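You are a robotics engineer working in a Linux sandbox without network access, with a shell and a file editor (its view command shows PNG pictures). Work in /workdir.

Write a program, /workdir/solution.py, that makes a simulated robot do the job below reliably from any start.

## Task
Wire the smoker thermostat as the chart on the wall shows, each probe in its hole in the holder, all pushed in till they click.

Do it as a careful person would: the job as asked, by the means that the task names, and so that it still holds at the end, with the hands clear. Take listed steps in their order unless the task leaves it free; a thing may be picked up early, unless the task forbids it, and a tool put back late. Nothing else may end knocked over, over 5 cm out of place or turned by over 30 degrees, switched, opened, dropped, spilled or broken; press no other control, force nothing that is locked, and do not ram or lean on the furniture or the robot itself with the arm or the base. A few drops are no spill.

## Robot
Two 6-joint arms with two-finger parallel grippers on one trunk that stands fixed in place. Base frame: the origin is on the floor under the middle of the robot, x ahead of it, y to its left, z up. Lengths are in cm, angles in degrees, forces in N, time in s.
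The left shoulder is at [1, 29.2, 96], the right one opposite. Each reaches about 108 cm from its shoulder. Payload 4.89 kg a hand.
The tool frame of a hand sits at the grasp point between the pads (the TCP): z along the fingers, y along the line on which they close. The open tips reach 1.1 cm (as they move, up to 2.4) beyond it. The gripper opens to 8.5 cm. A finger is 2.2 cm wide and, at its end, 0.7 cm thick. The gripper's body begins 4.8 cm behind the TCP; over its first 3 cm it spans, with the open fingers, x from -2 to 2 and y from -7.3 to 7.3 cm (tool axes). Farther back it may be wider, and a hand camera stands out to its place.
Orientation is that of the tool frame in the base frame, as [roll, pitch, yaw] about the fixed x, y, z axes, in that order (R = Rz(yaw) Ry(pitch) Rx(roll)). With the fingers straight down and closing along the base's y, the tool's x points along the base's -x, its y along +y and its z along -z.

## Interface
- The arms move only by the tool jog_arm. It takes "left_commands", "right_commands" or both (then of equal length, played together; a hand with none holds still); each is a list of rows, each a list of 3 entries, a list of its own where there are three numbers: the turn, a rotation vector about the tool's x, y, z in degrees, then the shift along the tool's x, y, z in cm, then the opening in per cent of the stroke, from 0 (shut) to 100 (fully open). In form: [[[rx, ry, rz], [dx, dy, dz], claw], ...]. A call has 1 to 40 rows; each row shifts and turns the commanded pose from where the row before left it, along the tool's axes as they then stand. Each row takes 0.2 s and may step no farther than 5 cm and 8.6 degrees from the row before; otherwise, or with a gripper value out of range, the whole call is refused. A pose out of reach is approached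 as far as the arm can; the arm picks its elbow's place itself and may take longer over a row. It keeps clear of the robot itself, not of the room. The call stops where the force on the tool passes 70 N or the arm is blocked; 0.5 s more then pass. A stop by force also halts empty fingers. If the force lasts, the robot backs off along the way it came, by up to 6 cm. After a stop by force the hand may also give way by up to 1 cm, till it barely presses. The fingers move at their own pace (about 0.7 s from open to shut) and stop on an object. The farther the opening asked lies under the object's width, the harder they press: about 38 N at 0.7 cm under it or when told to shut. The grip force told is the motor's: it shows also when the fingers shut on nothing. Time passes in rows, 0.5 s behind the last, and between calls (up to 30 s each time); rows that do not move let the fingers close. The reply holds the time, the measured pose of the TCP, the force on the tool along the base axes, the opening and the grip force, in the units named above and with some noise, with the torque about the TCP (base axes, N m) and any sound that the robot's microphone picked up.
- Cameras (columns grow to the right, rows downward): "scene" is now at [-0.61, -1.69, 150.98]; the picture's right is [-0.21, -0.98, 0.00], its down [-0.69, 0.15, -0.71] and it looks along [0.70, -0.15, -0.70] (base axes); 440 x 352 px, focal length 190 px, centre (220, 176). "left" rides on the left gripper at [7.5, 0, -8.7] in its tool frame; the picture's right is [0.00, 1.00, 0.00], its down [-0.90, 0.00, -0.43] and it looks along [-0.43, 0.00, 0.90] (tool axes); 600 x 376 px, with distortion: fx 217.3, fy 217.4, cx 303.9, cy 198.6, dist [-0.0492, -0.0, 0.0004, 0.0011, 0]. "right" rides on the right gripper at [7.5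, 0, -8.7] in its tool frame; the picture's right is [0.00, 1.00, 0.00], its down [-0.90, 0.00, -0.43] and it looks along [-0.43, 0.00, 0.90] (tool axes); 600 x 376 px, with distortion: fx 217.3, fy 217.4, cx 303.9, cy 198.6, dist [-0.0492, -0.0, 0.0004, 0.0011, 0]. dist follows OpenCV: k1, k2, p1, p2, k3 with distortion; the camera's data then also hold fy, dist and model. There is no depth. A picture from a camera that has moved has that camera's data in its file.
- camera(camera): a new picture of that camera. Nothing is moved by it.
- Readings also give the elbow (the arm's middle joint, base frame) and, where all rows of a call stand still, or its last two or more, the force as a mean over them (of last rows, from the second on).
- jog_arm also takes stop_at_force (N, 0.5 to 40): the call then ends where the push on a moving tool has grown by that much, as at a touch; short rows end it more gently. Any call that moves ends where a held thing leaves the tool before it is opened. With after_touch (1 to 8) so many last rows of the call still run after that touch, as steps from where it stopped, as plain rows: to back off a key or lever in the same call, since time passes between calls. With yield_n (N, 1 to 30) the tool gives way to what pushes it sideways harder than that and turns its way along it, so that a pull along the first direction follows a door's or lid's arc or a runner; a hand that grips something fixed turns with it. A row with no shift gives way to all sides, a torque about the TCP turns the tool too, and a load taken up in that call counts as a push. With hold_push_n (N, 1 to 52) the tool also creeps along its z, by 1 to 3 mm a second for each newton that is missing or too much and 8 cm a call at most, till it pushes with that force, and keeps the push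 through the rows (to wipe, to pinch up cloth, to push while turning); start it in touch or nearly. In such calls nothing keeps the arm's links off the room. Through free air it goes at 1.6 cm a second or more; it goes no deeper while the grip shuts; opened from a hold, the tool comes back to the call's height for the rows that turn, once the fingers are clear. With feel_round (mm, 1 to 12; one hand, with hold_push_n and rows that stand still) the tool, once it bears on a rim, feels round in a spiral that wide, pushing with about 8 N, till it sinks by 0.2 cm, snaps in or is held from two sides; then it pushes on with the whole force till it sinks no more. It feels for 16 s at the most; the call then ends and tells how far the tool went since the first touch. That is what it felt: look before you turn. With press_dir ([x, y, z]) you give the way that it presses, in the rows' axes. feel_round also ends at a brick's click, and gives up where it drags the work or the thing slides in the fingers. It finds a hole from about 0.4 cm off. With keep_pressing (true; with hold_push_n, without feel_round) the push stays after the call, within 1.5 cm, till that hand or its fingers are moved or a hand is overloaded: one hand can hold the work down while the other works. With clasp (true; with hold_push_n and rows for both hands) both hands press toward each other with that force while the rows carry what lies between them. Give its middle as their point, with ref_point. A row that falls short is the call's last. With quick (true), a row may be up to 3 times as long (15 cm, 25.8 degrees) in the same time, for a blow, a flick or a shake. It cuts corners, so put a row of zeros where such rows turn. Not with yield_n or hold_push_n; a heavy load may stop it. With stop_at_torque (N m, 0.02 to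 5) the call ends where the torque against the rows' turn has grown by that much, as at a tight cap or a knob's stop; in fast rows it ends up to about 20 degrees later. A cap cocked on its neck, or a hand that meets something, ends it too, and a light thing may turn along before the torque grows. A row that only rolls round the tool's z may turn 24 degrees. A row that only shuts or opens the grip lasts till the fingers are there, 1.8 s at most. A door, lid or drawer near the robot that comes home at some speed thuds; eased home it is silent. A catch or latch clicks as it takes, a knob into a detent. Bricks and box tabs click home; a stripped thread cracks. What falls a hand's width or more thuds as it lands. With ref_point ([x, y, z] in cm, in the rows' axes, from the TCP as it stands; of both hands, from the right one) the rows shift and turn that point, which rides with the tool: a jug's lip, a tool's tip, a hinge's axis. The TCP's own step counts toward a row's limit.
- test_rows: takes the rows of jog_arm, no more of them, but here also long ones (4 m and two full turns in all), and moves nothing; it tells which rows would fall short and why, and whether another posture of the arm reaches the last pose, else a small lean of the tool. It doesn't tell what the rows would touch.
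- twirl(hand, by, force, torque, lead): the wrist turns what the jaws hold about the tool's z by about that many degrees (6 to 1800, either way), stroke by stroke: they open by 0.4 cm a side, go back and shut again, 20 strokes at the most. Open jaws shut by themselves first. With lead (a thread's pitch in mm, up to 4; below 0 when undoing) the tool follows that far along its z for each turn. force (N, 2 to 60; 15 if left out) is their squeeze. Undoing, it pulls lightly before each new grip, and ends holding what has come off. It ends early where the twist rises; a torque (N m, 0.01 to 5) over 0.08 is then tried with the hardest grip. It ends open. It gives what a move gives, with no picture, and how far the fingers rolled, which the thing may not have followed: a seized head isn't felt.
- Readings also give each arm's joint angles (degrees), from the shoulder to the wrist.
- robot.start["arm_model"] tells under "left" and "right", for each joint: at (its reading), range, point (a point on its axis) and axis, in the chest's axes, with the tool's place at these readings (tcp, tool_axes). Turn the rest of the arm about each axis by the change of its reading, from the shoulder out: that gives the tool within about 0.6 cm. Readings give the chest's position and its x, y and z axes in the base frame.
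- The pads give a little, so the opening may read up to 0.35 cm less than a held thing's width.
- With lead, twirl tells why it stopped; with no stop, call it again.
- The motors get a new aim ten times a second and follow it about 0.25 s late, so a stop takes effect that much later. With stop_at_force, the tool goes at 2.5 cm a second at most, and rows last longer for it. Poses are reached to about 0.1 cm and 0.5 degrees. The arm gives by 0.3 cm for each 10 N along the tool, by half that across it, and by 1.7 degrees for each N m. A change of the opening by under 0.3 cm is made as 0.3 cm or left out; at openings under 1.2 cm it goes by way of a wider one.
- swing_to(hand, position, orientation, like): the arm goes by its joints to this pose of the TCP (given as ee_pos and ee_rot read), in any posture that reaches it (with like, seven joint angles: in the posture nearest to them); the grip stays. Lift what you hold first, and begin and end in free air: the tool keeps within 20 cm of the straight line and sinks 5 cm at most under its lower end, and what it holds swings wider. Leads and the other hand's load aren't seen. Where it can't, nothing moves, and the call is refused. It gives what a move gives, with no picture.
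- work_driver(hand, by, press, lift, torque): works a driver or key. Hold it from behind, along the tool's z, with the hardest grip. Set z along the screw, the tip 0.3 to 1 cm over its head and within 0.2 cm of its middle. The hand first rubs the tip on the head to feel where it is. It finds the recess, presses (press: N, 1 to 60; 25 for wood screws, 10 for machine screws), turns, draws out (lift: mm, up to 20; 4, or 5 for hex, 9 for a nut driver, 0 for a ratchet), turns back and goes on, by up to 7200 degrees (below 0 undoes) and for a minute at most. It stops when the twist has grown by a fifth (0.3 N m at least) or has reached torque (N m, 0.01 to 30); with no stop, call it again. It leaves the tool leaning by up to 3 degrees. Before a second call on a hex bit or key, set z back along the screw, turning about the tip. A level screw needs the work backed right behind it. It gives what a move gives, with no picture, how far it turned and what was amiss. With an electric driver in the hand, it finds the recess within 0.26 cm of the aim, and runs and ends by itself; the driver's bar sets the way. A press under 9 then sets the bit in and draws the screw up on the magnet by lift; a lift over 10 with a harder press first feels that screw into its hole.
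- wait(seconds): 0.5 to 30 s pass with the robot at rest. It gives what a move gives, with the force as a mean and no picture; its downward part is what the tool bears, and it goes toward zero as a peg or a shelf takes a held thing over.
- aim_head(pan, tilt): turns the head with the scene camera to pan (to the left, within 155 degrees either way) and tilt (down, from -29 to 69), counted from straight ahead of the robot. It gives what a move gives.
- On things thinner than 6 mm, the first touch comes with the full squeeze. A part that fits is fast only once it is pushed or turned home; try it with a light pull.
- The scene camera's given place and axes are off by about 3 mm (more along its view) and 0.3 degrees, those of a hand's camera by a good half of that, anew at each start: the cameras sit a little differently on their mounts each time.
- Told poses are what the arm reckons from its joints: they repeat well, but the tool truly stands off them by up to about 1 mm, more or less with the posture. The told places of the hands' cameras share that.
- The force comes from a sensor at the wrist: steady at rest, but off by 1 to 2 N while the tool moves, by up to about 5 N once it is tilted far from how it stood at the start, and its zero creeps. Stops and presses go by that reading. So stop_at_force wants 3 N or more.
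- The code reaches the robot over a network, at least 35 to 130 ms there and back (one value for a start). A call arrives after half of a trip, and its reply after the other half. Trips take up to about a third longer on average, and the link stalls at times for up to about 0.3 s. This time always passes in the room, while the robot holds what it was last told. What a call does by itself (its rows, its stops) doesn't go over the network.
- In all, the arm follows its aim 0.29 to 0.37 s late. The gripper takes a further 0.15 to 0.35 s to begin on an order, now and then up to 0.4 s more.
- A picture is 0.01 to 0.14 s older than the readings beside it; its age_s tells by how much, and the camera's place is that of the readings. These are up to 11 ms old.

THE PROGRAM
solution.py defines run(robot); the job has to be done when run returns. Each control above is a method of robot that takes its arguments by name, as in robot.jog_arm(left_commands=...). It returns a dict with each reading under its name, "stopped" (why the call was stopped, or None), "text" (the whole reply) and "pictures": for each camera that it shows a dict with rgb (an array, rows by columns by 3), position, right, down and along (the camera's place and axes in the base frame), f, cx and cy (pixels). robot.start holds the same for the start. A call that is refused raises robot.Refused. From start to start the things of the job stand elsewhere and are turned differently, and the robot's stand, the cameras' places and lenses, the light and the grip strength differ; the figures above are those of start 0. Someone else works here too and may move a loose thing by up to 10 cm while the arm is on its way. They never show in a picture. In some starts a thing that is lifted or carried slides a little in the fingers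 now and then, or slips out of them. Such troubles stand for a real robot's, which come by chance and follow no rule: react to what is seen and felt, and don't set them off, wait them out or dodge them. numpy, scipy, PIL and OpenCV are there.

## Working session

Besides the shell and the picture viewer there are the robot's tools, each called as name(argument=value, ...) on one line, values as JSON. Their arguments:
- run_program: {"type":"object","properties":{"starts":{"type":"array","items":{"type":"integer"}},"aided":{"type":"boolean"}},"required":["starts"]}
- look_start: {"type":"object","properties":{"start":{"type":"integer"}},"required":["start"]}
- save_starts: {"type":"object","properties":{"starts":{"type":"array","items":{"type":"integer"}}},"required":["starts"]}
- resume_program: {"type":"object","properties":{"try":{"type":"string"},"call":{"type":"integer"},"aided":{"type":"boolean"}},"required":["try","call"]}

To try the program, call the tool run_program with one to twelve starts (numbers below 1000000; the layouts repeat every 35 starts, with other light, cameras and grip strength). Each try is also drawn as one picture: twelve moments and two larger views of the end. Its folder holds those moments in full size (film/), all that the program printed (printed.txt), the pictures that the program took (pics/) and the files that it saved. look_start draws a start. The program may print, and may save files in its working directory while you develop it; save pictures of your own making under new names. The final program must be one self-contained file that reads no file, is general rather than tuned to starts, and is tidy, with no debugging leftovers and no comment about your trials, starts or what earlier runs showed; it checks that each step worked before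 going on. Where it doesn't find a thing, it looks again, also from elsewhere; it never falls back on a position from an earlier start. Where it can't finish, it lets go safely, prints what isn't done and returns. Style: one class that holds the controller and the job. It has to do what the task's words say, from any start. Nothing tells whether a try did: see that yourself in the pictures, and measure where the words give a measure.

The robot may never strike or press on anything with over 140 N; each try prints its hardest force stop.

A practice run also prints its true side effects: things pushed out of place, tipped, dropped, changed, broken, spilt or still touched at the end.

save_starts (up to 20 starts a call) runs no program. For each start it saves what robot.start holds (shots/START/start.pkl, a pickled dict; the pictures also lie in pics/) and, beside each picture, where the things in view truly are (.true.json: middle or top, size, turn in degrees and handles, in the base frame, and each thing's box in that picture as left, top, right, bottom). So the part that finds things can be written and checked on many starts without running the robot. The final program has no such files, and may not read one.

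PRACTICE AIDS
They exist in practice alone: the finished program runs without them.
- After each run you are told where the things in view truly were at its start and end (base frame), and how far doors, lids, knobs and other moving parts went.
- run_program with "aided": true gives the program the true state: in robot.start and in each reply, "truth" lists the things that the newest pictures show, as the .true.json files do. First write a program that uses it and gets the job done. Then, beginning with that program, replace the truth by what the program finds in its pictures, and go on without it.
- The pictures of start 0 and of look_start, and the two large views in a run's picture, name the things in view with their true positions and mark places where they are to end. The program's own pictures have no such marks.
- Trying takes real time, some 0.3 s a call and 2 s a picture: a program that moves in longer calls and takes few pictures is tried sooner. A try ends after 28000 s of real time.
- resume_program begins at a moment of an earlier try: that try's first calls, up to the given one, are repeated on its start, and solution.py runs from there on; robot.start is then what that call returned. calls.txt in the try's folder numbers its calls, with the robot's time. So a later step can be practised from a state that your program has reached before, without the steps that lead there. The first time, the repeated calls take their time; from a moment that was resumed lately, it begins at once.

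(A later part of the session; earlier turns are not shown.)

```bash
cd /workdir && sed -n 480,1000p main.py
```

```text
        rear = -self.HANDLE - self.BOOT
        handle, boot = rod(-self.HANDLE, self.HANDLE, self.HANDLE_RADIUS), rod(rear, -self.HANDLE, self.BOOT_RADIUS)
        cable = rod(rear - 0.8, rear, self.CABLE_RADIUS)
        if (eye - place) @ axis < -self.HANDLE:
            return handle * (1 - boot) * (1 - cable), boot * (1 - cable), cable
        return handle, boot * (1 - handle), cable * (1 - boot) * (1 - handle)

    def refine(self, end, views):
        """Fit the end's outline to the views; with one view it is taken to lie flat."""
        patches = []
        for view in views:
            depth = np.linalg.norm(end.place - view.eye)
            (u, v), radius = self.project(view, end.place), int(4.0 * view.lens[0, 0] / depth)
            rows, columns = np.mgrid[-radius:radius + 1, -radius:radius + 1].reshape(2, -1) + [[int(v)], [int(u)]]
            rays = self.rays(view, columns, rows)
            wanted = np.sum(self.cover(view.eye, rays, end.place, self.direction(end.heading), 0.45), axis=0) > 0.03
            wanted &= view.bench[rows.clip(0, len(view.bench) - 1), columns.clip(0, len(view.bench.T) - 1)] > 0
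            pixels = rows[wanted], columns[wanted]
            patches.append((view.eye, rays[wanted], self.unveiled(view, end.colour)[pixels], view.dark[pixels],
                            1.2 * depth / view.lens[0, 0]))
        stiffness = 100.0 if len(views) == 1 else 0.5

        def misfit(guess):
            errors = [stiffness * np.array([4 * (guess[2] - self.HANDLE_RADIUS), guess[4] / 4])]
            for eye, rays, paint, dark, blur in patches:
                handle, boot, cable = self.cover(eye, rays, guess[:3], self.direction(*guess[3:]), blur)
                if end.colour == "black":
                    errors.append(handle + boot + cable - paint)
                else:
                    errors += [handle + cable - paint, 0.5 * (boot - dark) * (1 - handle)]
            return np.concatenate(errors)

        fit = least_squares(misfit, [*end.place, end.heading, end.pitch], x_scale=[1, 1, 1, 20, 20], max_nfev=20).x
        match = 1.0
        for eye, rays, paint, _, blur in patches:
            handle, boot, cable = self.cover(eye, rays, fit[:3], self.direction(*fit[3:]), blur)
            inside, outside = handle > 0.7, handle + boot + cable < 0.05
            match = min(match, paint[inside].mean() - paint[outside].mean() if inside.sum() > 40 and outside.any() else 0.0)
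        if len(views) == 1:
            fit[2], fit[4] = self.HANDLE_RADIUS, 0.0
        end = SimpleNamespace(colour=end.colour, place=fit[:3], heading=self.wrap(fit[3]), pitch=fit[4], match=match)
        end.long_pin = self.long_pin(views[-1], end)
        return end

    def long_pin(self, view, end):
        """How clearly a probe's thin grey rod stands out ahead of the handle."""
        along, across = np.linspace(3.2, 6.0, 12)[:, None, None], np.array([-0.6, 0.0, 0.6])[:, None]
        best = 0.0
        for heading in end.heading + np.arange(-8, 9):
            points = end.place + along * self.direction(heading, end.pitch) + across * self.direction(heading + 90)
            right, middle, left = self.sample(view, view.grey, points).T
            best = max(best, np.percentile(middle - np.minimum(left, right), 30))
        return best

    def find_ends(self, views, colour, centre, reach):
        ends = []
        for end in self.spot_ends(views[-1], colour, centre, reach):
            end = self.refine(end, views)
            if end.match > 0.5 and all(np.linalg.norm(end.place - other.place) > 1.2 for other in ends):
                ends.append(end)
        return sorted(ends, key=lambda end: -end.match)

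    def trace_cable(self, view, end):
        """Places and headings along the cable behind an end, a centimetre apart."""
        place = end.place - (self.HANDLE + self.BOOT) * self.direction(end.heading)
        heading, trace = end.heading, []
        bends = np.arange(-30, 31, 5)
        for count in range(14):
            place[2] = max(self.CABLE_RADIUS, self.HANDLE_RADIUS - 0.15 * (count + 1))
            ways = np.array([-self.direction(heading + bend) for bend in bends])
            ahead = place + ways[:, None] * np.linspace(0.4, 1.6, 5)[:, None]
            fit = self.sample(view, view.paint[end.colour], ahead).mean(1)
            best = np.argmax(fit - np.abs(bends) / 300)
            if fit[best] < 0.15:
                break
            place, heading = place + ways[best], self.wrap(heading + bends[best])
            trace.append((place.copy(), heading))
        return trace

    def survey(self, hand, x, y):
        self.travel(hand, np.array([x, y, self.CRUISE]), self.attitude(0, 3))
        return self.classify(self.look(hand))

    def look_down(self, hand, place):
        """A picture from straight above a place, in which cables that hang show where they are."""
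        eye = np.array([min(place[0], -5.0), place[1], self.CRUISE + 7])
        poses = [(eye - rotation @ self.CAMERA, rotation) for rotation in (self.attitude(turn, 5) for turn in (0, 90, -90))]
        costs = [self.arm_cost(hand, *pose) + 9 * (pose[0][0] > 0) for pose in poses]
        self.travel(hand, *poses[np.argmin(np.add(costs, [0, 1, 1]))])
        return self.look(hand)

    def nearer_hand(self, y):
        return "left" if y + self.origin[1] > -4 else "right"

    def search(self, colour, count):
        """Look from one place after another till that many loose ends of the lead are in view."""
        middle = np.mean([self.SOCKETS[name][0] for name in self.CHART[colour]])
        best = None, []
        for x, y in ((-12, middle), (-3, middle - 14), (-17, middle + 13), (-17, middle - 8), (-3, middle + 20)):
            y = np.clip(y, -26, 34)
            view = self.survey(self.nearer_hand(y), x, y)
            ends = self.find_ends([view], colour, np.array([x, y]), 34)[:count]
            best = max(best, (view, ends), key=lambda found: len(found[1]))
            if len(ends) == count:
                break
        return best

    # ------------------------------------------------------------------ choosing a grip

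    def share(self, view, layer, place, heading, along, across):
        """A picture layer's mean over a patch of bench that is given along and across a heading."""
        points = (np.array([place[0], place[1], 0.4]) + np.reshape(along, (-1, 1, 1)) * self.direction(heading)
                  + np.reshape(across, (-1, 1)) * self.direction(heading + 90))
        return np.mean(self.sample(view, layer, points))

    def grips(self, view, end):
        """Ways to take an end by its handle or cable, each with what speaks against it.

        The fingers come down at entry, along the end's axis, and slide from there to their place:
        that sweeps aside a cable which crosses the handle.
        """
        handle = end.place - self.GRIP_BACK * self.direction(end.heading, end.pitch)
        holds = [(handle, end.heading, 0.0, skew, 0.0) for skew in (0, -15, 15, -40, 40)]
        holds += [(handle, end.heading, 0.0, 0, entry) for entry in (-2.5, -4.5, 3.0)]
        holds += [(place, heading, 3.5 + count, skew, 0.0) for skew in (0, -45, 45)
                  for count, (place, heading) in enumerate(self.trace_cable(view, end)) if count % 2]
        pad, foreign = np.linspace(-1.3, 1.3, 11), self.foreign(view, end.colour)
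        for (place, heading, behind, skew, entry), opening in product(holds, (2.2, 3.0, 4.2)):
            if not 2.2 + abs(skew) / 21 * (not behind) <= opening <= 3.0 + abs(skew) / 30:
                continue
            reach = self.CABLE_RADIUS if behind else self.HANDLE_RADIUS
            swept = np.linspace(min(reach + 0.35 + abs(skew) / 40, opening / 2), opening / 2 + 0.9, 6)
            landing, crowd = (self.share(view, view.clutter, place, heading + skew, pad + at, np.r_[-swept, swept])
                              for at in (entry, 0.0))
            landing += self.share(view, foreign, place, heading + skew, pad + entry, np.linspace(-1, 1, 9))
            for flip, tilt in product((0, 180), (3.0,) if behind else (self.TILT, 0.0, 30.0)):
                rotation = self.attitude(heading + skew + flip, tilt)
                lowest = self.FINGER_REACH * rotation[2, 2] + 1.1 * rotation[2, 0]
                depth = max((place[2] + lowest - 0.06) / rotation[2, 2], 1.6)
                direct = not (end.pitch or behind or flip) and tilt == self.TILT and abs(skew) < 20
                detour = 0 if direct else 8 + 2 * bool(behind) + 0.15 * behind + flip / 180 + 2 * (tilt != self.TILT)
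                yield SimpleNamespace(
                    end=end, place=place, behind=behind, flip=flip, tilt=tilt, opening=opening, direct=direct,
                    heading=self.wrap(heading + skew + flip), rotation=rotation, position=place - depth * rotation[:, 2],
                    entry=entry * self.direction(heading),
                    cost=detour + abs(skew) / 15 + abs(entry) / 4 + 0.5 * abs(opening - 3) + 20 * landing + 10 * crowd)

    def plan(self, view, choices, daring, hands):
        """The best grip for any of the (end, socket, cost) choices that an arm can carry out, or None."""
        options = []
        for end, socket, cost in choices:
            for grip in self.grips(view, end):
                grip.socket = socket
                grip.cost += cost + daring * self.random.random()
                options.append(grip)
        at_socket = {(hand, socket): self.arm_cost(hand, *self.seat_pose(socket))
                     for hand, (_, socket, _) in product(hands, choices)}
        best = None
        for grip in sorted(options, key=lambda grip: grip.cost):
            if best and grip.cost >= best.cost:
                break
            path = [grip.position + grip.entry + [0, 0, height] for height in np.linspace(0, self.HOVER, 4)]
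            room = min(self.hand_clearance(position, grip.rotation, grip.opening) for position in [grip.position, *path])
            if room < 0.3:
                continue
            for hand in hands:
                cost = grip.cost + max(0.0, 1.0 - room) + 0.7 * (hand != self.working)
                cost += max(self.arm_cost(hand, grip.position + [0, 0, height], grip.rotation) for height in (0, 13))
                direct = grip.direct and np.isfinite(at_socket[hand, grip.socket])
                cost += at_socket[hand, grip.socket] if direct else 8 * grip.direct
                if cost < (best.cost if best else np.inf):
                    best = SimpleNamespace(**{**vars(grip), "hand": hand, "cost": cost, "direct": direct})
        return best

    def choices(self, ends, sockets):
        """Each end with its socket and a cost: for a long way, and for laying its cable over the other end."""
        if len(sockets) == 1:
            pairs = product(ends, sockets)
        elif self.SOCKETS[sockets[1]][1] != self.PROBE:
            pairs = zip(sorted(ends, key=lambda end: end.place[1]), sockets)
        elif len(ends) == 2:
            pairs = zip(sorted(ends, key=lambda end: end.long_pin), sockets)
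        else:
            pairs = [(end, sockets[int(end.long_pin > self.PROBE_SIGN)]) for end in ends]
        choices = []
        for end, socket in pairs:
            y, goal = end.place[1], self.SOCKETS[socket][0]
            gaps = [np.sign(y - other.place[1]) * (goal - other.place[1]) for other in ends if other is not end]
            choices.append((end, socket, abs(goal - y) / 10 + sum(0.6 * np.clip(6 - gap, 0, 15) for gap in gaps)))
        return choices

    # ------------------------------------------------------------------ handling

    def holding(self, hand):
        return 1.2 < self.state[hand + "_opening"] < 1.55

    def approach(self, view, grip, daring):
        """Choose the grip anew from straight above, then hover over it and check it; gives that grip or None."""
        hand, end, socket = grip.hand, grip.end, grip.socket
        above = self.classify(self.look_down(hand, end.place))
        ends = self.find_ends([above], end.colour, end.place, 3.0)
        if ends:
            view, end = above, ends[0]
        grip = self.plan(view, [(end, socket, 0.0)], daring, [hand])
        if grip is None:
            return None
        self.set_opening(hand, grip.opening)
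        if not self.travel(hand, grip.position + [0, 0, self.HOVER], grip.rotation):
            return None
        checked = self.check_grip(view, self.classify(self.look(hand)), grip, daring)
        # An end that is half hidden may never pass the check, so after some failures the fingers try it anyway.
        grip = checked or (grip if daring else None)
        if grip:
            ahead = np.arange(2.2, self.SOCKETS[socket][1] + 2.0, 0.3)
            grip.covered = any(self.share(view, view.clutter, end.place, end.heading, along, [-0.9, -0.7, 0.7, 0.9]) > 0.3
                               for along in ahead)
        return grip

    def check_grip(self, view, close, grip, daring):
        """The grip as a close view bears it out or corrects it, or None."""
        end = grip.end
        if grip.behind:
            around = np.linspace(-0.5, 0.5, 5)
            return grip if self.share(close, close.paint[end.colour], grip.place, 0, around, around) > 0.1 else None
        ends = self.find_ends([close], end.colour, end.place, 4.0)
        if not ends:
            return None
        seen = min(ends, key=lambda seen: np.linalg.norm(seen.place - end.place))
        if np.linalg.norm(seen.place - end.place) < 0.9 and abs(self.wrap(seen.heading - end.heading)) < 12:
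            change = (seen.place - end.place) / 2
            grip.place, grip.position = grip.place + change, grip.position + change
            return grip
        # The views disagree: the end is off the bench top, or it has moved.
        raised = self.refine(end, [view, close])
        if raised.match < 0.5 or raised.place[2] < 1.0:
            return None
        return self.plan(view, [(raised, grip.socket, 0.0)], daring, [grip.hand])

    def pick(self, grip):
        """Close the fingers on the planned place; tells whether they hold something of the lead."""
        hand, landing = grip.hand, grip.position + grip.entry
        self.set_opening(hand, grip.opening)
        if not self.move(hand, landing + [0, 0, self.HOVER - 1.5], grip.rotation, guard=self.TOUCH):
            return False
        self.move(hand, landing + [0, 0, 1.6], guard=self.TOUCH)
        if grip.entry.any():
            self.move(hand, landing + [0, 0, 0.2], guard=self.TOUCH, step=0.25)
            self.move(hand, grip.position + [0, 0, max(0.2, self.pose(hand)[0][2] - landing[2])], guard=self.TOUCH, step=0.4)
        self.move(hand, grip.position, guard=self.TOUCH, step=0.25)
        if np.linalg.norm(self.pose(hand)[0] - grip.position) > 0.6:
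            return False
        self.set_opening(hand, 0.0)
        width = self.state[hand + "_opening"]
        if not (0.1 < width < 0.8 if grip.behind else 0.5 < width < grip.opening - 0.3):
            self.set_opening(hand, grip.opening)
            return False
        # The pads centre the plug and line it up; the rest follows from where it lay.
        position, rotation = self.pose(hand)
        grip.held = (grip.place - position) @ rotation * [1, 0, 1]
        axis = self.direction(grip.heading) @ rotation
        grip.tilt = np.degrees(np.arctan2(axis[2], -axis[0]))
        grip.direct &= self.holding(hand)
        return True

    def carry(self, grip, place, heading, guard=None, step=3.0):
        """Bring the held point of the lead to a place, with the hand at that heading."""
        rotation = self.attitude(heading, grip.tilt)
        return self.move(grip.hand, place - rotation @ grip.held, rotation, guard or self.GUARD, step)

    def held_place(self, grip):
        position, rotation = self.pose(grip.hand)
        return position + rotation @ grip.held

    def lift_clear(self, grip):
        """Slip the end out from under any cable that crosses it, lift it, and draw back to where it can turn."""
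        hand, pin = grip.hand, self.SOCKETS[grip.socket][1]
        ahead = self.direction(grip.heading + grip.flip)
        slip = -max(pin + 3.0, -grip.entry @ ahead) * ahead if grip.covered or grip.entry @ ahead < 0 else grip.entry
        grip.covered, grip.entry = False, np.zeros(3)
        position, rotation = self.aim[hand]
        while np.linalg.norm(slip) > 1 and self.hand_clearance(position + slip, rotation, 1.5) < 0.5:
            slip = 0.7 * slip
        if np.linalg.norm(slip) > 1:
            if not (self.shift(hand, [0, 0, 0.25], guard=self.GUARD) and self.shift(hand, slip, guard=self.GUARD)):
                return False
        if not self.shift(hand, [0, 0, self.CARRY - self.held_place(grip)[2]], guard=self.GUARD):
            return False
        back = -(pin + 4.0) - self.held_place(grip)[0]
        return back > -0.5 or self.shift(hand, [back, 0, 0], guard=self.GUARD)

    def lower(self, grip, height):
        """Lower what is held till it is at that height or bears on something, and let it go."""
        hand = grip.hand
        drop = self.held_place(grip)[2] - height
        if drop < 2.5 or self.shift(hand, [0, 0, 1.5 - drop], guard=self.TOUCH):
            self.shift(hand, [0, 0, height - self.held_place(grip)[2]], guard=self.TOUCH, step=0.3)
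        self.set_opening(hand, 3.0)

    def drag_back(self, grip):
        """Pull the held cable away from the devices, so that its end trails and points at them."""
        if self.shift(grip.hand, [0, 0, 4.0], guard=self.GUARD):
            place = self.held_place(grip)
            goal = np.array([max(min(place[0] - 6, -11 - grip.behind), -25), np.clip(place[1], -32, 32), place[2]])
            self.carry(grip, goal, grip.heading)
        self.lower(grip, 0.5)

    def put_down(self, view, grip, y, scatter):
        """Lay the held end on a free patch of bench near that y, pointing at the devices if it can."""
        hand, pin = grip.hand, self.SOCKETS[grip.socket][1]
        heading = np.copysign(max(100.0, abs(grip.heading)), grip.heading) if grip.flip else 0.0
        rotation = self.attitude(heading, grip.tilt)
        tether = [self.socket_place(name) for name in self.seated & set(self.CHART[grip.end.colour])]
        spots = []
        for x, dy in product(np.arange(-21, -pin - 5, 2.0), np.arange(-30, 31, 1.5)):
            spot = np.array([x, y + dy, self.HANDLE_RADIUS])
            if -38 < spot[1] < 33 and all(np.linalg.norm(spot - socket) < 25 for socket in tether):
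                crowd = self.share(view, view.clutter, spot, heading + grip.flip, np.arange(-3, pin + 2, 0.3), np.arange(-3, 3, 0.3))
                spots.append((scatter * (60 * crowd + self.random.random()) + np.hypot(x + pin / 2 + 10, dy) / 5, spot))
        for _, spot in sorted(spots, key=lambda spot: spot[0]):
            position = spot - rotation @ grip.held
            if self.hand_clearance(position, rotation, 3.0) > 1 and self.arm_cost(hand, position, rotation) < 3:
                if not (self.lift_clear(grip) and self.carry(grip, np.array([*spot[:2], self.CARRY]), heading)):
                    self.give_way(hand)
                break
        self.lower(grip, self.HANDLE_RADIUS + 0.05)

    def let_go(self, view, grip, y, scatter=1.0):
        """Leave whatever the fingers hold where it will be easier to take."""
        if grip.behind:
            self.drag_back(grip)
        elif self.state[grip.hand + "_opening"] > 0.1:
            self.put_down(view, grip, y, scatter)
        self.set_opening(grip.hand, 3.0)

    def socket_aim(self, socket):
        """A socket's place, corrected sideways by where the last plugs went in."""
        return self.socket_place(socket) + [0, np.mean(self.socket_shifts[-3:] or 0.0), 0]

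    def seat_pose(self, socket):
        """The hand's pose on the handle of a plug that is home."""
        rotation = self.attitude(0, self.TILT)
        return self.socket_aim(socket) - [self.HANDLE + self.GRIP_BACK, 0, 0] - 2.1 * rotation[:, 2], rotation

    def insert(self, grip):
        """Carry the held end to its socket, feel for the hole and push the end home; tells whether it clicked."""
        hand, (y, pin) = grip.hand, self.SOCKETS[grip.socket]
        # Where the held point is when the pin's tip is at the socket's mouth.
        mouth = self.socket_aim(grip.socket) - [self.GRIP_BACK + self.HANDLE + pin, 0, 0]
        arrived = self.lift_clear(grip) and self.carry(grip, np.array([mouth[0] - 2.3, mouth[1], self.CARRY]), 0)
        grip.heading = self.heading_of(self.aim[hand][1])
        front, pushes = 1.0, 0
        for offset in self.SEARCH:
            line = mouth + [0, *offset]
            if not (arrived and pushes < 2 and self.holding(hand) and self.carry(grip, line - [0.9, 0, 0], 0)):
                return False
            self.sight(grip, *offset)
            self.clicked = False
            self.carry(grip, line + [1.7, 0, 0], 0, self.POKE, 0.15)
            depth = self.held_place(grip)[0] - mouth[0]
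            if depth > front + 0.15:
                pushes += 1
                self.push_home(hand, front + pin - depth)
                if self.clicked:
                    self.socket_shifts.append(self.held_place(grip)[1] - y)
                    return True
            front = min(front, depth)
            self.shift(hand, [mouth[0] - 0.9 - self.held_place(grip)[0], 0, 0], guard=self.PUSH)
        return False

    def sight(self, grip, y, z):
        pass

    def push_home(self, hand, way):
        """Push the plug on by the way that is left and firmly against its seat, then ease off."""
        start = self.pose(hand)[0]
        if way > 2.0:
            self.shift(hand, [way - 1.4, 0, 0], guard=self.PUSH / 2, step=0.3)
        self.shift(hand, [start[0] + way + 1.2 - self.pose(hand)[0][0], 0, 0], guard=self.PUSH, step=0.15)
        push = -(np.array(self.state[hand + "_contact_force"]) @ self.axes)[0]
        if push > 6:
            self.shift(hand, [-0.03 * (push - 4), 0, 0])

    def press_again(self, socket):
        """Grip a plug that may have come loose and push it home; tells whether it was there."""
        position, rotation = self.seat_pose(socket)
        hand = min(self.arms, key=lambda hand: self.arm_cost(hand, position, rotation) + 0.7 * (hand != self.working))
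        self.set_opening(hand, 2.5)
        for out in np.arange(0.3, self.SOCKETS[socket][1], 1.8):
            self.travel(hand, position - [out, 0, 0] - 6 * rotation[:, 2], rotation)
            self.move(hand, position - [out, 0, 0], guard=self.TOUCH, step=0.4)
            self.set_opening(hand, 0.0)
            found = 1.2 < self.state[hand + "_opening"] < 2.2
            if found:
                self.push_home(hand, out + 1.0)
            self.set_opening(hand, 2.5)
            if found:
                return True
        return False

    # ------------------------------------------------------------------ the job

    def take(self, view, choices, failures):
        """Pick up one of the ends, more freely after each failure; gives the grip or None."""
        daring = 2.0 * max(0, failures - 1)
        grip = self.plan(view, choices, daring, list(self.arms))
        grip = grip and self.approach(view, grip, daring)
        return grip if grip and self.pick(grip) else None

    def make_room(self, colour):
        """Lay a lead's ends beyond the right end of the row, where no wired lead will hang over them."""
        for attempt in range(5):
            view, ends = self.search(colour, 2)
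            choices = sorted(self.choices(ends, self.CHART[colour]), key=lambda choice: choice[0].place[1])
            left = [(choice, y) for choice, y in zip(choices, self.SIDING)
                    if choice[0].place[1] > y + 2.0 or choice[0].place[0] > -6.0]
            if not left:
                return
            choice, y = left[0]
            grip = self.take(view, [choice], attempt - 1)
            if grip:
                self.let_go(view, grip, y, scatter=0.05)
                if len(left) == 1 and not grip.behind:
                    return

    def wire(self, colour):
        """Put both ends of a lead into their sockets."""
        failures = 0
        while failures < 8:
            sockets = [name for name in self.CHART[colour] if name not in self.seated]
            if not sockets:
                return
            view, ends = self.search(colour, len(sockets))
            grip = self.take(view, self.choices(ends, sockets), failures)
            if grip is None:
                failures += 1 if ends else 4
            elif grip.direct and self.insert(grip):
                self.set_opening(grip.hand, 2.5)
                self.seated.add(grip.socket)
                print(f"{colour} lead: clicked into {grip.socket}")
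                failures = 0
            else:
                failures += 1
                self.let_go(view, grip, self.SOCKETS[grip.socket][0])

    def inspect(self):
        """Look at the plugs from above; gives the sockets at which the right colour doesn't show."""
        handle = self.raster(np.linspace(-2.8, -1.8, 6), np.linspace(-0.35, 0.35, 5), 0.3)
        unseen = set(self.seated)
        for y in (-15.0, 2.0, 20.0):
            view = self.classify(self.look_down(self.nearer_hand(y), np.array([-8.5, y, 0.0])), with_seated=True)
            unseen -= {name for colour, names in self.CHART.items() for name in names
                       if self.sample(view, view.paint[colour], self.socket_place(name) + handle).mean() > 0.4}
        return unseen

    def run(self):
        try:
            self.locate()
            self.make_room("yellow")
            for _ in range(3):
                for colour in self.CHART:
                    self.wire(colour)
                unseen = self.inspect()
                doubtful, self.doubtful = self.doubtful | unseen, set()
                self.seated -= unseen & {name for name in self.SOCKETS if name in doubtful and not self.press_again(name)}
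                if len(self.seated) == len(self.SOCKETS) and not self.doubtful:
                    break
        except (RuntimeError, self.robot.Refused) as trouble:
            print("stopped:", trouble)
        if self.working:
            self.park(self.working)
        missing = [f"{colour} lead in {name}" for colour, names in self.CHART.items() for name in names
                   if name not in self.seated]
        print("not done: " + ", ".join(missing) if missing else "all five leads are wired")


def run(robot):
    ThermostatWiring(robot).run()
```

```bash
cd /workdir && cat tmp/sum.py tmp/vm.py tmp/off.py tmp/data.py tmp/blk.py; ls runs | tail -30; ls runs/013_start0 | head -20
```

```text
import sys,re,glob
for d in sorted(sum([glob.glob(f'/workdir/runs/{a}*') for a in sys.argv[1:]],[])):
    L=open(d+'/log.txt').read().split('\n'); out=[]; pokes=0
    for l in L:
        if l.startswith('> make_room') : out.append('| room')
        if l.startswith('> wire') : out.append('| '+l.split()[-1][:3])
        if l.startswith('< plan') and l.endswith('None'): out.append('noplan')
        if l.startswith('< approach') and l.endswith('None'): out.append('APP'+l.split()[2])
        if l.startswith('< pick') and l.endswith('False'): out.append('PICK'+l.split()[2])
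        if l.startswith('> put_down'): out.append('put'+l.split()[2])
        if l.startswith('> drag_back'): out.append('drag'+l.split()[2])
        if l.startswith('< search') and l.endswith('())'): out.append('NOTFOUND'+l.split()[2])
        if l.startswith('> insert'):
            pokes=0; m=re.search(r'->(\w+ ?[ABC]?) .*\] h(-?\d+) skew(-?\d+).* en([\d.]+) cov(\w+)',l); name=m[1].split()[-1][:3]+f'(h{m[2]}'+(f' s{m[3]}' if m[3] not in('0','-0') else '')+(f' e{m[4]}' if m[4]!='0.0' else '')+(' c' if m[5]=='True' else '')+')'
        if ' g9.0 ' in l: pokes+=1
        if l.startswith('< insert'): out.append(name+(f'x{pokes}' if pokes!=2 else '')+('' if l.endswith('True') else 'FAIL'+l.split()[2]))
        if 'STOP' in l and (' g6.0 ' in l or ' g- ' in l): out.append('snag'+l.split()[1])
        if l.endswith('pop'): out.append('POP'+l.split()[1])
        if l.startswith('< press_again'): out.append('P' if l.endswith('True') else 'Pgone')
        if l.startswith('> inspect'): out.append('| insp')
        if 'Traceback' in l: out.append('CRASH')
    s=' '.join(out); s=re.sub(r'(\| (blu|yel|red|whi|bla) )+(?=\| )','',s)
    print(d.split('/')[-1],s,'==',open(d+'/printed.txt').read().strip().split('\n')[-2:])
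import sys,pickle,cv2,numpy as np,glob
# usage: vm.py cols scale crop(0/1) run:id,id ...
cols=int(sys.argv[1]); sc=float(sys.argv[2]); crop=int(sys.argv[3]); ims=[]
for a in sys.argv[4:]:
  d,ids=a.split(':')
  for i in ids.split(','):
    v=pickle.load(open(f'/workdir/runs/{d}/v{int(i):03d}.pkl','rb')); im=np.ascontiguousarray(v['pic']['rgb'][::-1,::-1,::-1])
    if crop==1: im=im[70:230,235:360]
    if crop==2: im=im[100:376,130:470]
    im=np.clip(im*(150/np.percentile(im,90)),0,255).astype(np.uint8)
    im=cv2.resize(im,None,fx=sc,fy=sc,interpolation=cv2.INTER_CUBIC); cv2.putText(im,d[9:]+':'+i,(5,18),0,0.6,(0,255,255),1); ims.append(im)
while len(ims)%cols: ims.append(ims[0]*0)
cv2.imwrite('/workdir/tmp/a.png',np.vstack([np.hstack(ims[i:i+cols]) for i in range(0,len(ims),cols)]))
# offline helpers: build views from saved replies
import sys; sys.path[:0]=['/workdir','/workdir/tmp']
from data import *
import importlib, main
from main import ThermostatWiring as TW
from scipy.spatial.transform import Rotation
np.set_printoptions(precision=2,suppress=True,linewidth=200)
class Fake:
    Refused=ValueError
    def __init__(s): s.start=pickle.load(open('/workdir/shots/0/start.pkl','rb'))
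    def camera(s,camera): return {'pictures':{camera:s.pic}}
def ctl(X=0,Y=0):
    c=TW(Fake()); c.origin=np.array([X,Y,74.]); return c
def view(c,p,hand='left',opening=8.5):
    # tool pose from the camera pose
    Rc=np.array([p['right'],p['down'],p['along']]).T
    Rt=np.array([[0,1,0],[-0.9026,0,-0.4305],[-0.4305,0,0.9026]]).T
    R=Rc@Rt.T; P=p['position']-R@[7.47,0,-8.65]
    c.state=dict(c.state); c.state[hand+'_ee_pos']=P; c.state[hand+'_ee_rot']=Rotation.from_matrix(R).as_euler('xyz',degrees=True); c.state[hand+'_opening']=opening
    c.robot.pic=p; v=c.look(hand); v.rgb=p['rgb']; return v
def pk(f):
    r=pickle.load(open(f,'rb')); return list(r['pictures'].values())[0]
def loadv(d,i):
    r=pickle.load(open(f'/workdir/runs/{d}/v{i:03d}.pkl','rb')); c=ctl(); c.origin,c.axes,c.seated=r['origin'],r['axes'],r['seated']; c.state={**c.state,**r['state']}; c.robot.pic=r['pic']
    v=c.look(r['hand']); v.rgb=r['pic']['rgb']; v.truth=r['truth']; return c,v
import sys,glob,pickle,json,numpy as np
sys.path.insert(0,'/workdir/tmp')
from geo import *
def ends(things):
    o=[]
    for t in things:
        c,k=(t['name'].split()+[''])[:2]
        if k in('plug','probe'):
            h=np.radians(t['yaw']+90); d=np.array([np.cos(h),np.sin(h),0])
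            pin=round(t['size'][2]-4,1)
            o.append(dict(col=c,pin=pin,c=np.array(t['centre'])+d*(1-pin)/2,d=d,h=t['yaw']+90,tilt=t['tilt'],box='box' in t))
    return o
def station(s):
    th=[t for f in glob.glob(f'/workdir/shots/{s%35}/pics/*.true.json') for t in json.load(open(f))['things']]
    for t in th:
        ref={'drip pan':(53.2,35.2),'chimney cap':(84.7,28.5),'cooking grate':(70.3,38.2),'lid thermometer':(84.7,35.2),'fittings board':(84.7,38.2)}.get(t['name'])
        if ref: return 88.2+round(t['centre'][0]-ref[0]),-14+round(t['centre'][1]-ref[1])
    return {6:(88.2,-19),8:(83.2,-19)}.get(s%35)
def start_ends(s):
    th={}
    for f in glob.glob(f'/workdir/shots/{s%35}/pics/*.true.json'):
        for t in json.load(open(f))['things']: th[(t['name'],tuple(t['centre']))]=t
    return ends(th.values())
if __name__=='__main__':
    print({s:station(s) for s in range(35)})
import sys,re,glob; sys.path[:0]=['/workdir/tmp']
from off import *
B=[];F=[]
for d in sorted(glob.glob('/workdir/runs/013*')+glob.glob('/workdir/runs/012*')):
    if d.endswith('21'): continue
    c,v=loadv(d.split('/')[-1],6); tilt=None; s=int(d.split('start')[-1]); X,Y=station(s); off=np.r_[c.origin[:2]-[X,Y],0]
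    L=open(d+'/log.txt').read().split('\n')
    for k,l in enumerate(L):
        m=re.match(r'< plan .* t(\d+) en',l)
        if m: tilt=float(m[1])
        if l.startswith('> press_again'): tilt=15
        m=re.match(r'   \. #(\d+) t\d+ r n\d+ g\S+ p\[(.*?)\] h(\S+)',l)
        if not m or tilt is None: continue
        p=np.array(m[2].split(),float); h=float(m[3])
        if p[1]>-22 or p[2]>17: continue
        po=c.posture('right',p,c.attitude(h,tilt))
        if po is None: continue
        (B if 'blocked' in l else F).append((d[-7:],int(m[1]),p,h,po[1]+off,tilt))
pickle.dump((B,F),open('/workdir/tmp/blk.pkl','wb'))
006_start3
007_start3
008_start0
008_start11
008_start17
008_start2
008_start23
008_start25
008_start28
008_start5
009_start11
010_start11
011_start11
012_start0
012_start11
012_start17
012_start2
012_start23
012_start5
013_start0
013_start12
013_start15
013_start17
013_start2
013_start21
013_start23
013_start7
013_start8
013_start9
014_start7
calls.txt
film
film.png
log.txt
pics
printed.txt
solution.py
v000.pkl
v001.pkl
v002.pkl
v003.pkl
v004.pkl
v005.pkl
v006.pkl
v007.pkl
v008.pkl
v009.pkl
v010.pkl
v011.pkl
v012.pkl
```

```bash
cd /workdir && python3 tmp/sum.py 013; cat runs/013_start0/printed.txt | tail -20
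```

```text
013_start0 | room put#33 snag#36 snag#40 snag#41 put#54 snag#56 put#71 snag#77 snag#78 put#90 snag#96 put#108 snag#110 | blu FLA(h-32)x4 C(h-38) | yel A(h-3 c) POI(h-50) | red PIT(h73) B(h76 c)x3FAIL#269 put#269 snag#291 B(h1 e2.5 c)x0FAIL#291 put#291 snag#293 snag#312 B(h4 c)x0FAIL#312 put#312 snag#313 snag#331 B(h5 c)x0FAIL#331 put#331 snag#332 snag#350 B(h6 c)x0FAIL#350 put#350 snag#351 snag#371 B(h6 e4.5 c)x0FAIL#371 put#371 snag#372 snag#392 B(h7 e2.5 c)x0FAIL#392 put#392 snag#394 snag#414 B(h10 e2.5 c)x0FAIL#414 put#414 snag#416 | whi FAN(h27) BLO(h46) | bla BAT(h-12) POW(h-66) | insp P P P P P | red snag#571 B(h2 s-15 c)x0FAIL#571 put#571 snag#573 snag#591 B(h-9 s-15 c)x0FAIL#591 put#591 snag#593 snag#613 B(h5 e2.5 c)x0FAIL#613 put#613 snag#615 snag#636 B(h15 e3.0 c)x0FAIL#636 put#636 snag#638 snag#658 B(h31 e4.5)x0FAIL#658 put#658 snag#659 snag#680 B(h38 e2.5)x0FAIL#680 put#680 snag#681 snag#700 B(h43 e2.5)x0FAIL#700 put#700 snag#701 B(h37 s-15) | insp P P == ['all five leads are wired', 'calls 751 pics 113 clock 1556.6']
013_start12 | room put#31 put#48 snag#50 | blu snag#54 FLA(h-0) C(h-41) | yel POI(h28) A(h-81) | red B(h-24) PIT(h49 s-15) | whi FAN(h-9) BLO(h41) | bla BAT(h28) POW(h-40) | insp == ['all five leads are wired', 'calls 297 pics 54 clock 656.1']
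013_start15 | room put#31 snag#43 APP#43 snag#48 APP#48 snag#53 APP#53 snag#58 APP#58 | blu FLA(h-22) C(h-25) | yel POI(h-2) A(h-76) | red B(h-18 c) PIT(h63) | whi FAN(h-12) BLO(h-7) | bla BAT(h33) POW(h12) | insp == ['all five leads are wired', 'calls 304 pics 59 clock 657.4']
013_start17 | room put#31 snag#36 put#48 snag#54 put#66 snag#72 snag#73 snag#80 APP#80 snag#86 APP#86 | blu FLA(h-28) C(h-48)x11FAIL#162 put#162 C(h48) | yel POI(h12) A(h-69) | red B(h36 s-15) PIT(h70) | whi FAN(h-6) BLO(h32) | bla POW(h4) BAT(h72) | insp == ['all five leads are wired', 'calls 394 pics 65 clock 833.1']
013_start2 | room put#31 snag#33 put#48 snag#50 put#65 snag#67 put#85 snag#92 snag#93 put#105 | blu snag#111 snag#112 FLA(h-16) C(h-55) | yel POI(h23 e4.5) A(h-78) | red PIT(h63) B(h72 c) | whi FAN(h7) BLO(h49) | bla BAT(h-6) POW(h-45) | insp == ['all five leads are wired', 'calls 368 pics 63 clock 789.7']
013_start21  == ['not done: blue lead in FLAT, blue lead in HOLDER C, yellow lead in POINT, yellow lead in HOLDER A, red lead in PIT, red lead in HOLDER B, white lead in FAN, white lead in BLOWER, black lead in POWER, black lead in BATTERY', 'calls 9 pics 4 clock 12.3']
013_start23 | room put#31 snag#34 snag#38 snag#39 put#51 snag#56 put#68 snag#71 snag#75 put#87 snag#89 snag#93 put#106 snag#108 | blu snag#112 FLA(h10) C(h-40) | yel A(h-2) POI(h-18) | red B(h-29) PIT(h52) | whi BLO(h72) FAN(h69)x6FAIL#312 put#312 FAN(h7) | bla POW(h-26) BAT(h37 s-15) | insp == ['all five leads are wired', 'calls 399 pics 67 clock 897.7']
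013_start7 | room put#31 snag#33 put#48 snag#54 put#67 snag#73 put#88 snag#93 put#108 snag#110 | blu C(h-14)x7 FLA(h39) | yel A(h2) POI(h-30 s15)x13FAIL#254 put#254 PICK#271 drag#285 snag#287 snag#291 POI(h6 s15)x6FAIL#327 put#327 POI(h6 c) | red PIT(h-3) snag#397 B(h-11 e4.5 c)x0FAIL#397 put#397 snag#399 B(h-35 e4.5 c)FAIL#432 put#432 B(h-21 e3.0 c) | whi FAN(h-17) BLO(h55) | bla POW(h-10) BAT(h63) | insp P P P P P == ['all five leads are wired', 'calls 604 pics 84 clock 1274.6']
013_start8 | room put#31 snag#37 put#49 snag#55 put#67 snag#73 put#87 snag#93 put#105 | blu snag#111 FLA(h-10) C(h-49) | yel POI(h56) A(h-69) | red B(h-17) put#245 PIT(h41) | whi FAN(h-28) BLO(h3) | bla BAT(h-24) POW(h-55)x5 | insp == ['all five leads are wired', 'calls 386 pics 66 clock 830.5']
013_start9 | room put#31 snag#43 APP#43 snag#48 APP#48 snag#53 APP#53 snag#58 APP#58 | blu FLA(h-15) C(h-34) | yel POI(h2)x3FAIL#133 POI(h29) A(h-75) | red PIT(h63) B(h74 c) | whi FAN(h-37) BLO(h30) | bla BAT(h-28) POW(h-20) | insp == ['all five leads are wired', 'calls 340 pics 63 clock 730.0']
blue lead: clicked into FLAT
blue lead: clicked into HOLDER C
yellow lead: clicked into HOLDER A
yellow lead: clicked into POINT
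red lead: clicked into PIT
white lead: clicked into FAN
white lead: clicked into BLOWER
black lead: clicked into BATTERY
black lead: clicked into POWER
red lead: clicked into HOLDER B
stopped: dev limit
all five leads are wired
calls 751 pics 113 clock 1556.6
```

View /workdir/runs/013_start0/film.png

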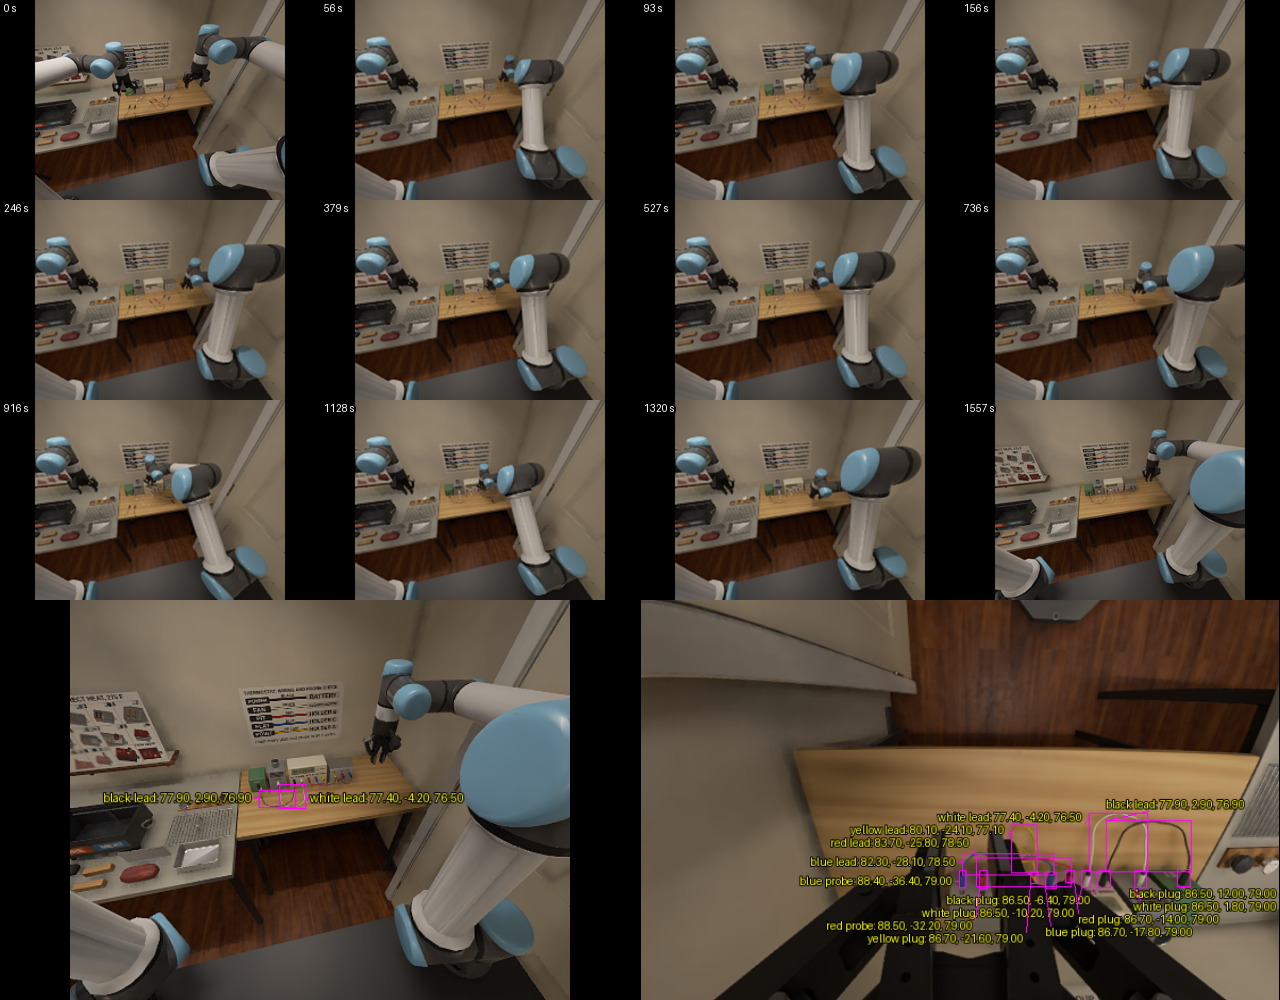

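```bash
cd /workdir && ls runs/013_start0/film runs/014_start7; cat runs/014_start7/printed.txt | tail; cat runs/014_start7/log.txt | tail -30
```

```text
runs/013_start0/film:
00_0s.png
01_56s.png
02_93s.png
03_156s.png
04_246s.png
05_379s.png
06_527s.png
07_736s.png
08_916s.png
09_1128s.png
10_1320s.png
11_1557s.png

runs/014_start7:
calls.txt
film
film.png
printed.txt
solution.py
right_joint angles: [-12.3, 26.4, 0.0, 109.7, 150.8, 87.0, -11.9]
right_elbow: [24.61, -45.31, 134.09]
right joints allow a turn about the tool's z of: [180.0, -160.0]
the right forearm leant on something, up to 77 N
chest position: [0.0, -0.01, 96.0]
chest axes: [[1.0, -0.0001, -0.0001], [0.0001, 1.0, 0.0], [0.0001, 0.0, 1.0]]
head pan, tilt: [-14.4, 45.9]
hardest press of base, trunk or arm so far: 76 N
stops so far: 1
stopped in row 10 (right hand): the arm was blocked (forearm on something outside); the commanded pose is now the measured onecat: runs/014_start7/log.txt: No such file or directory
```

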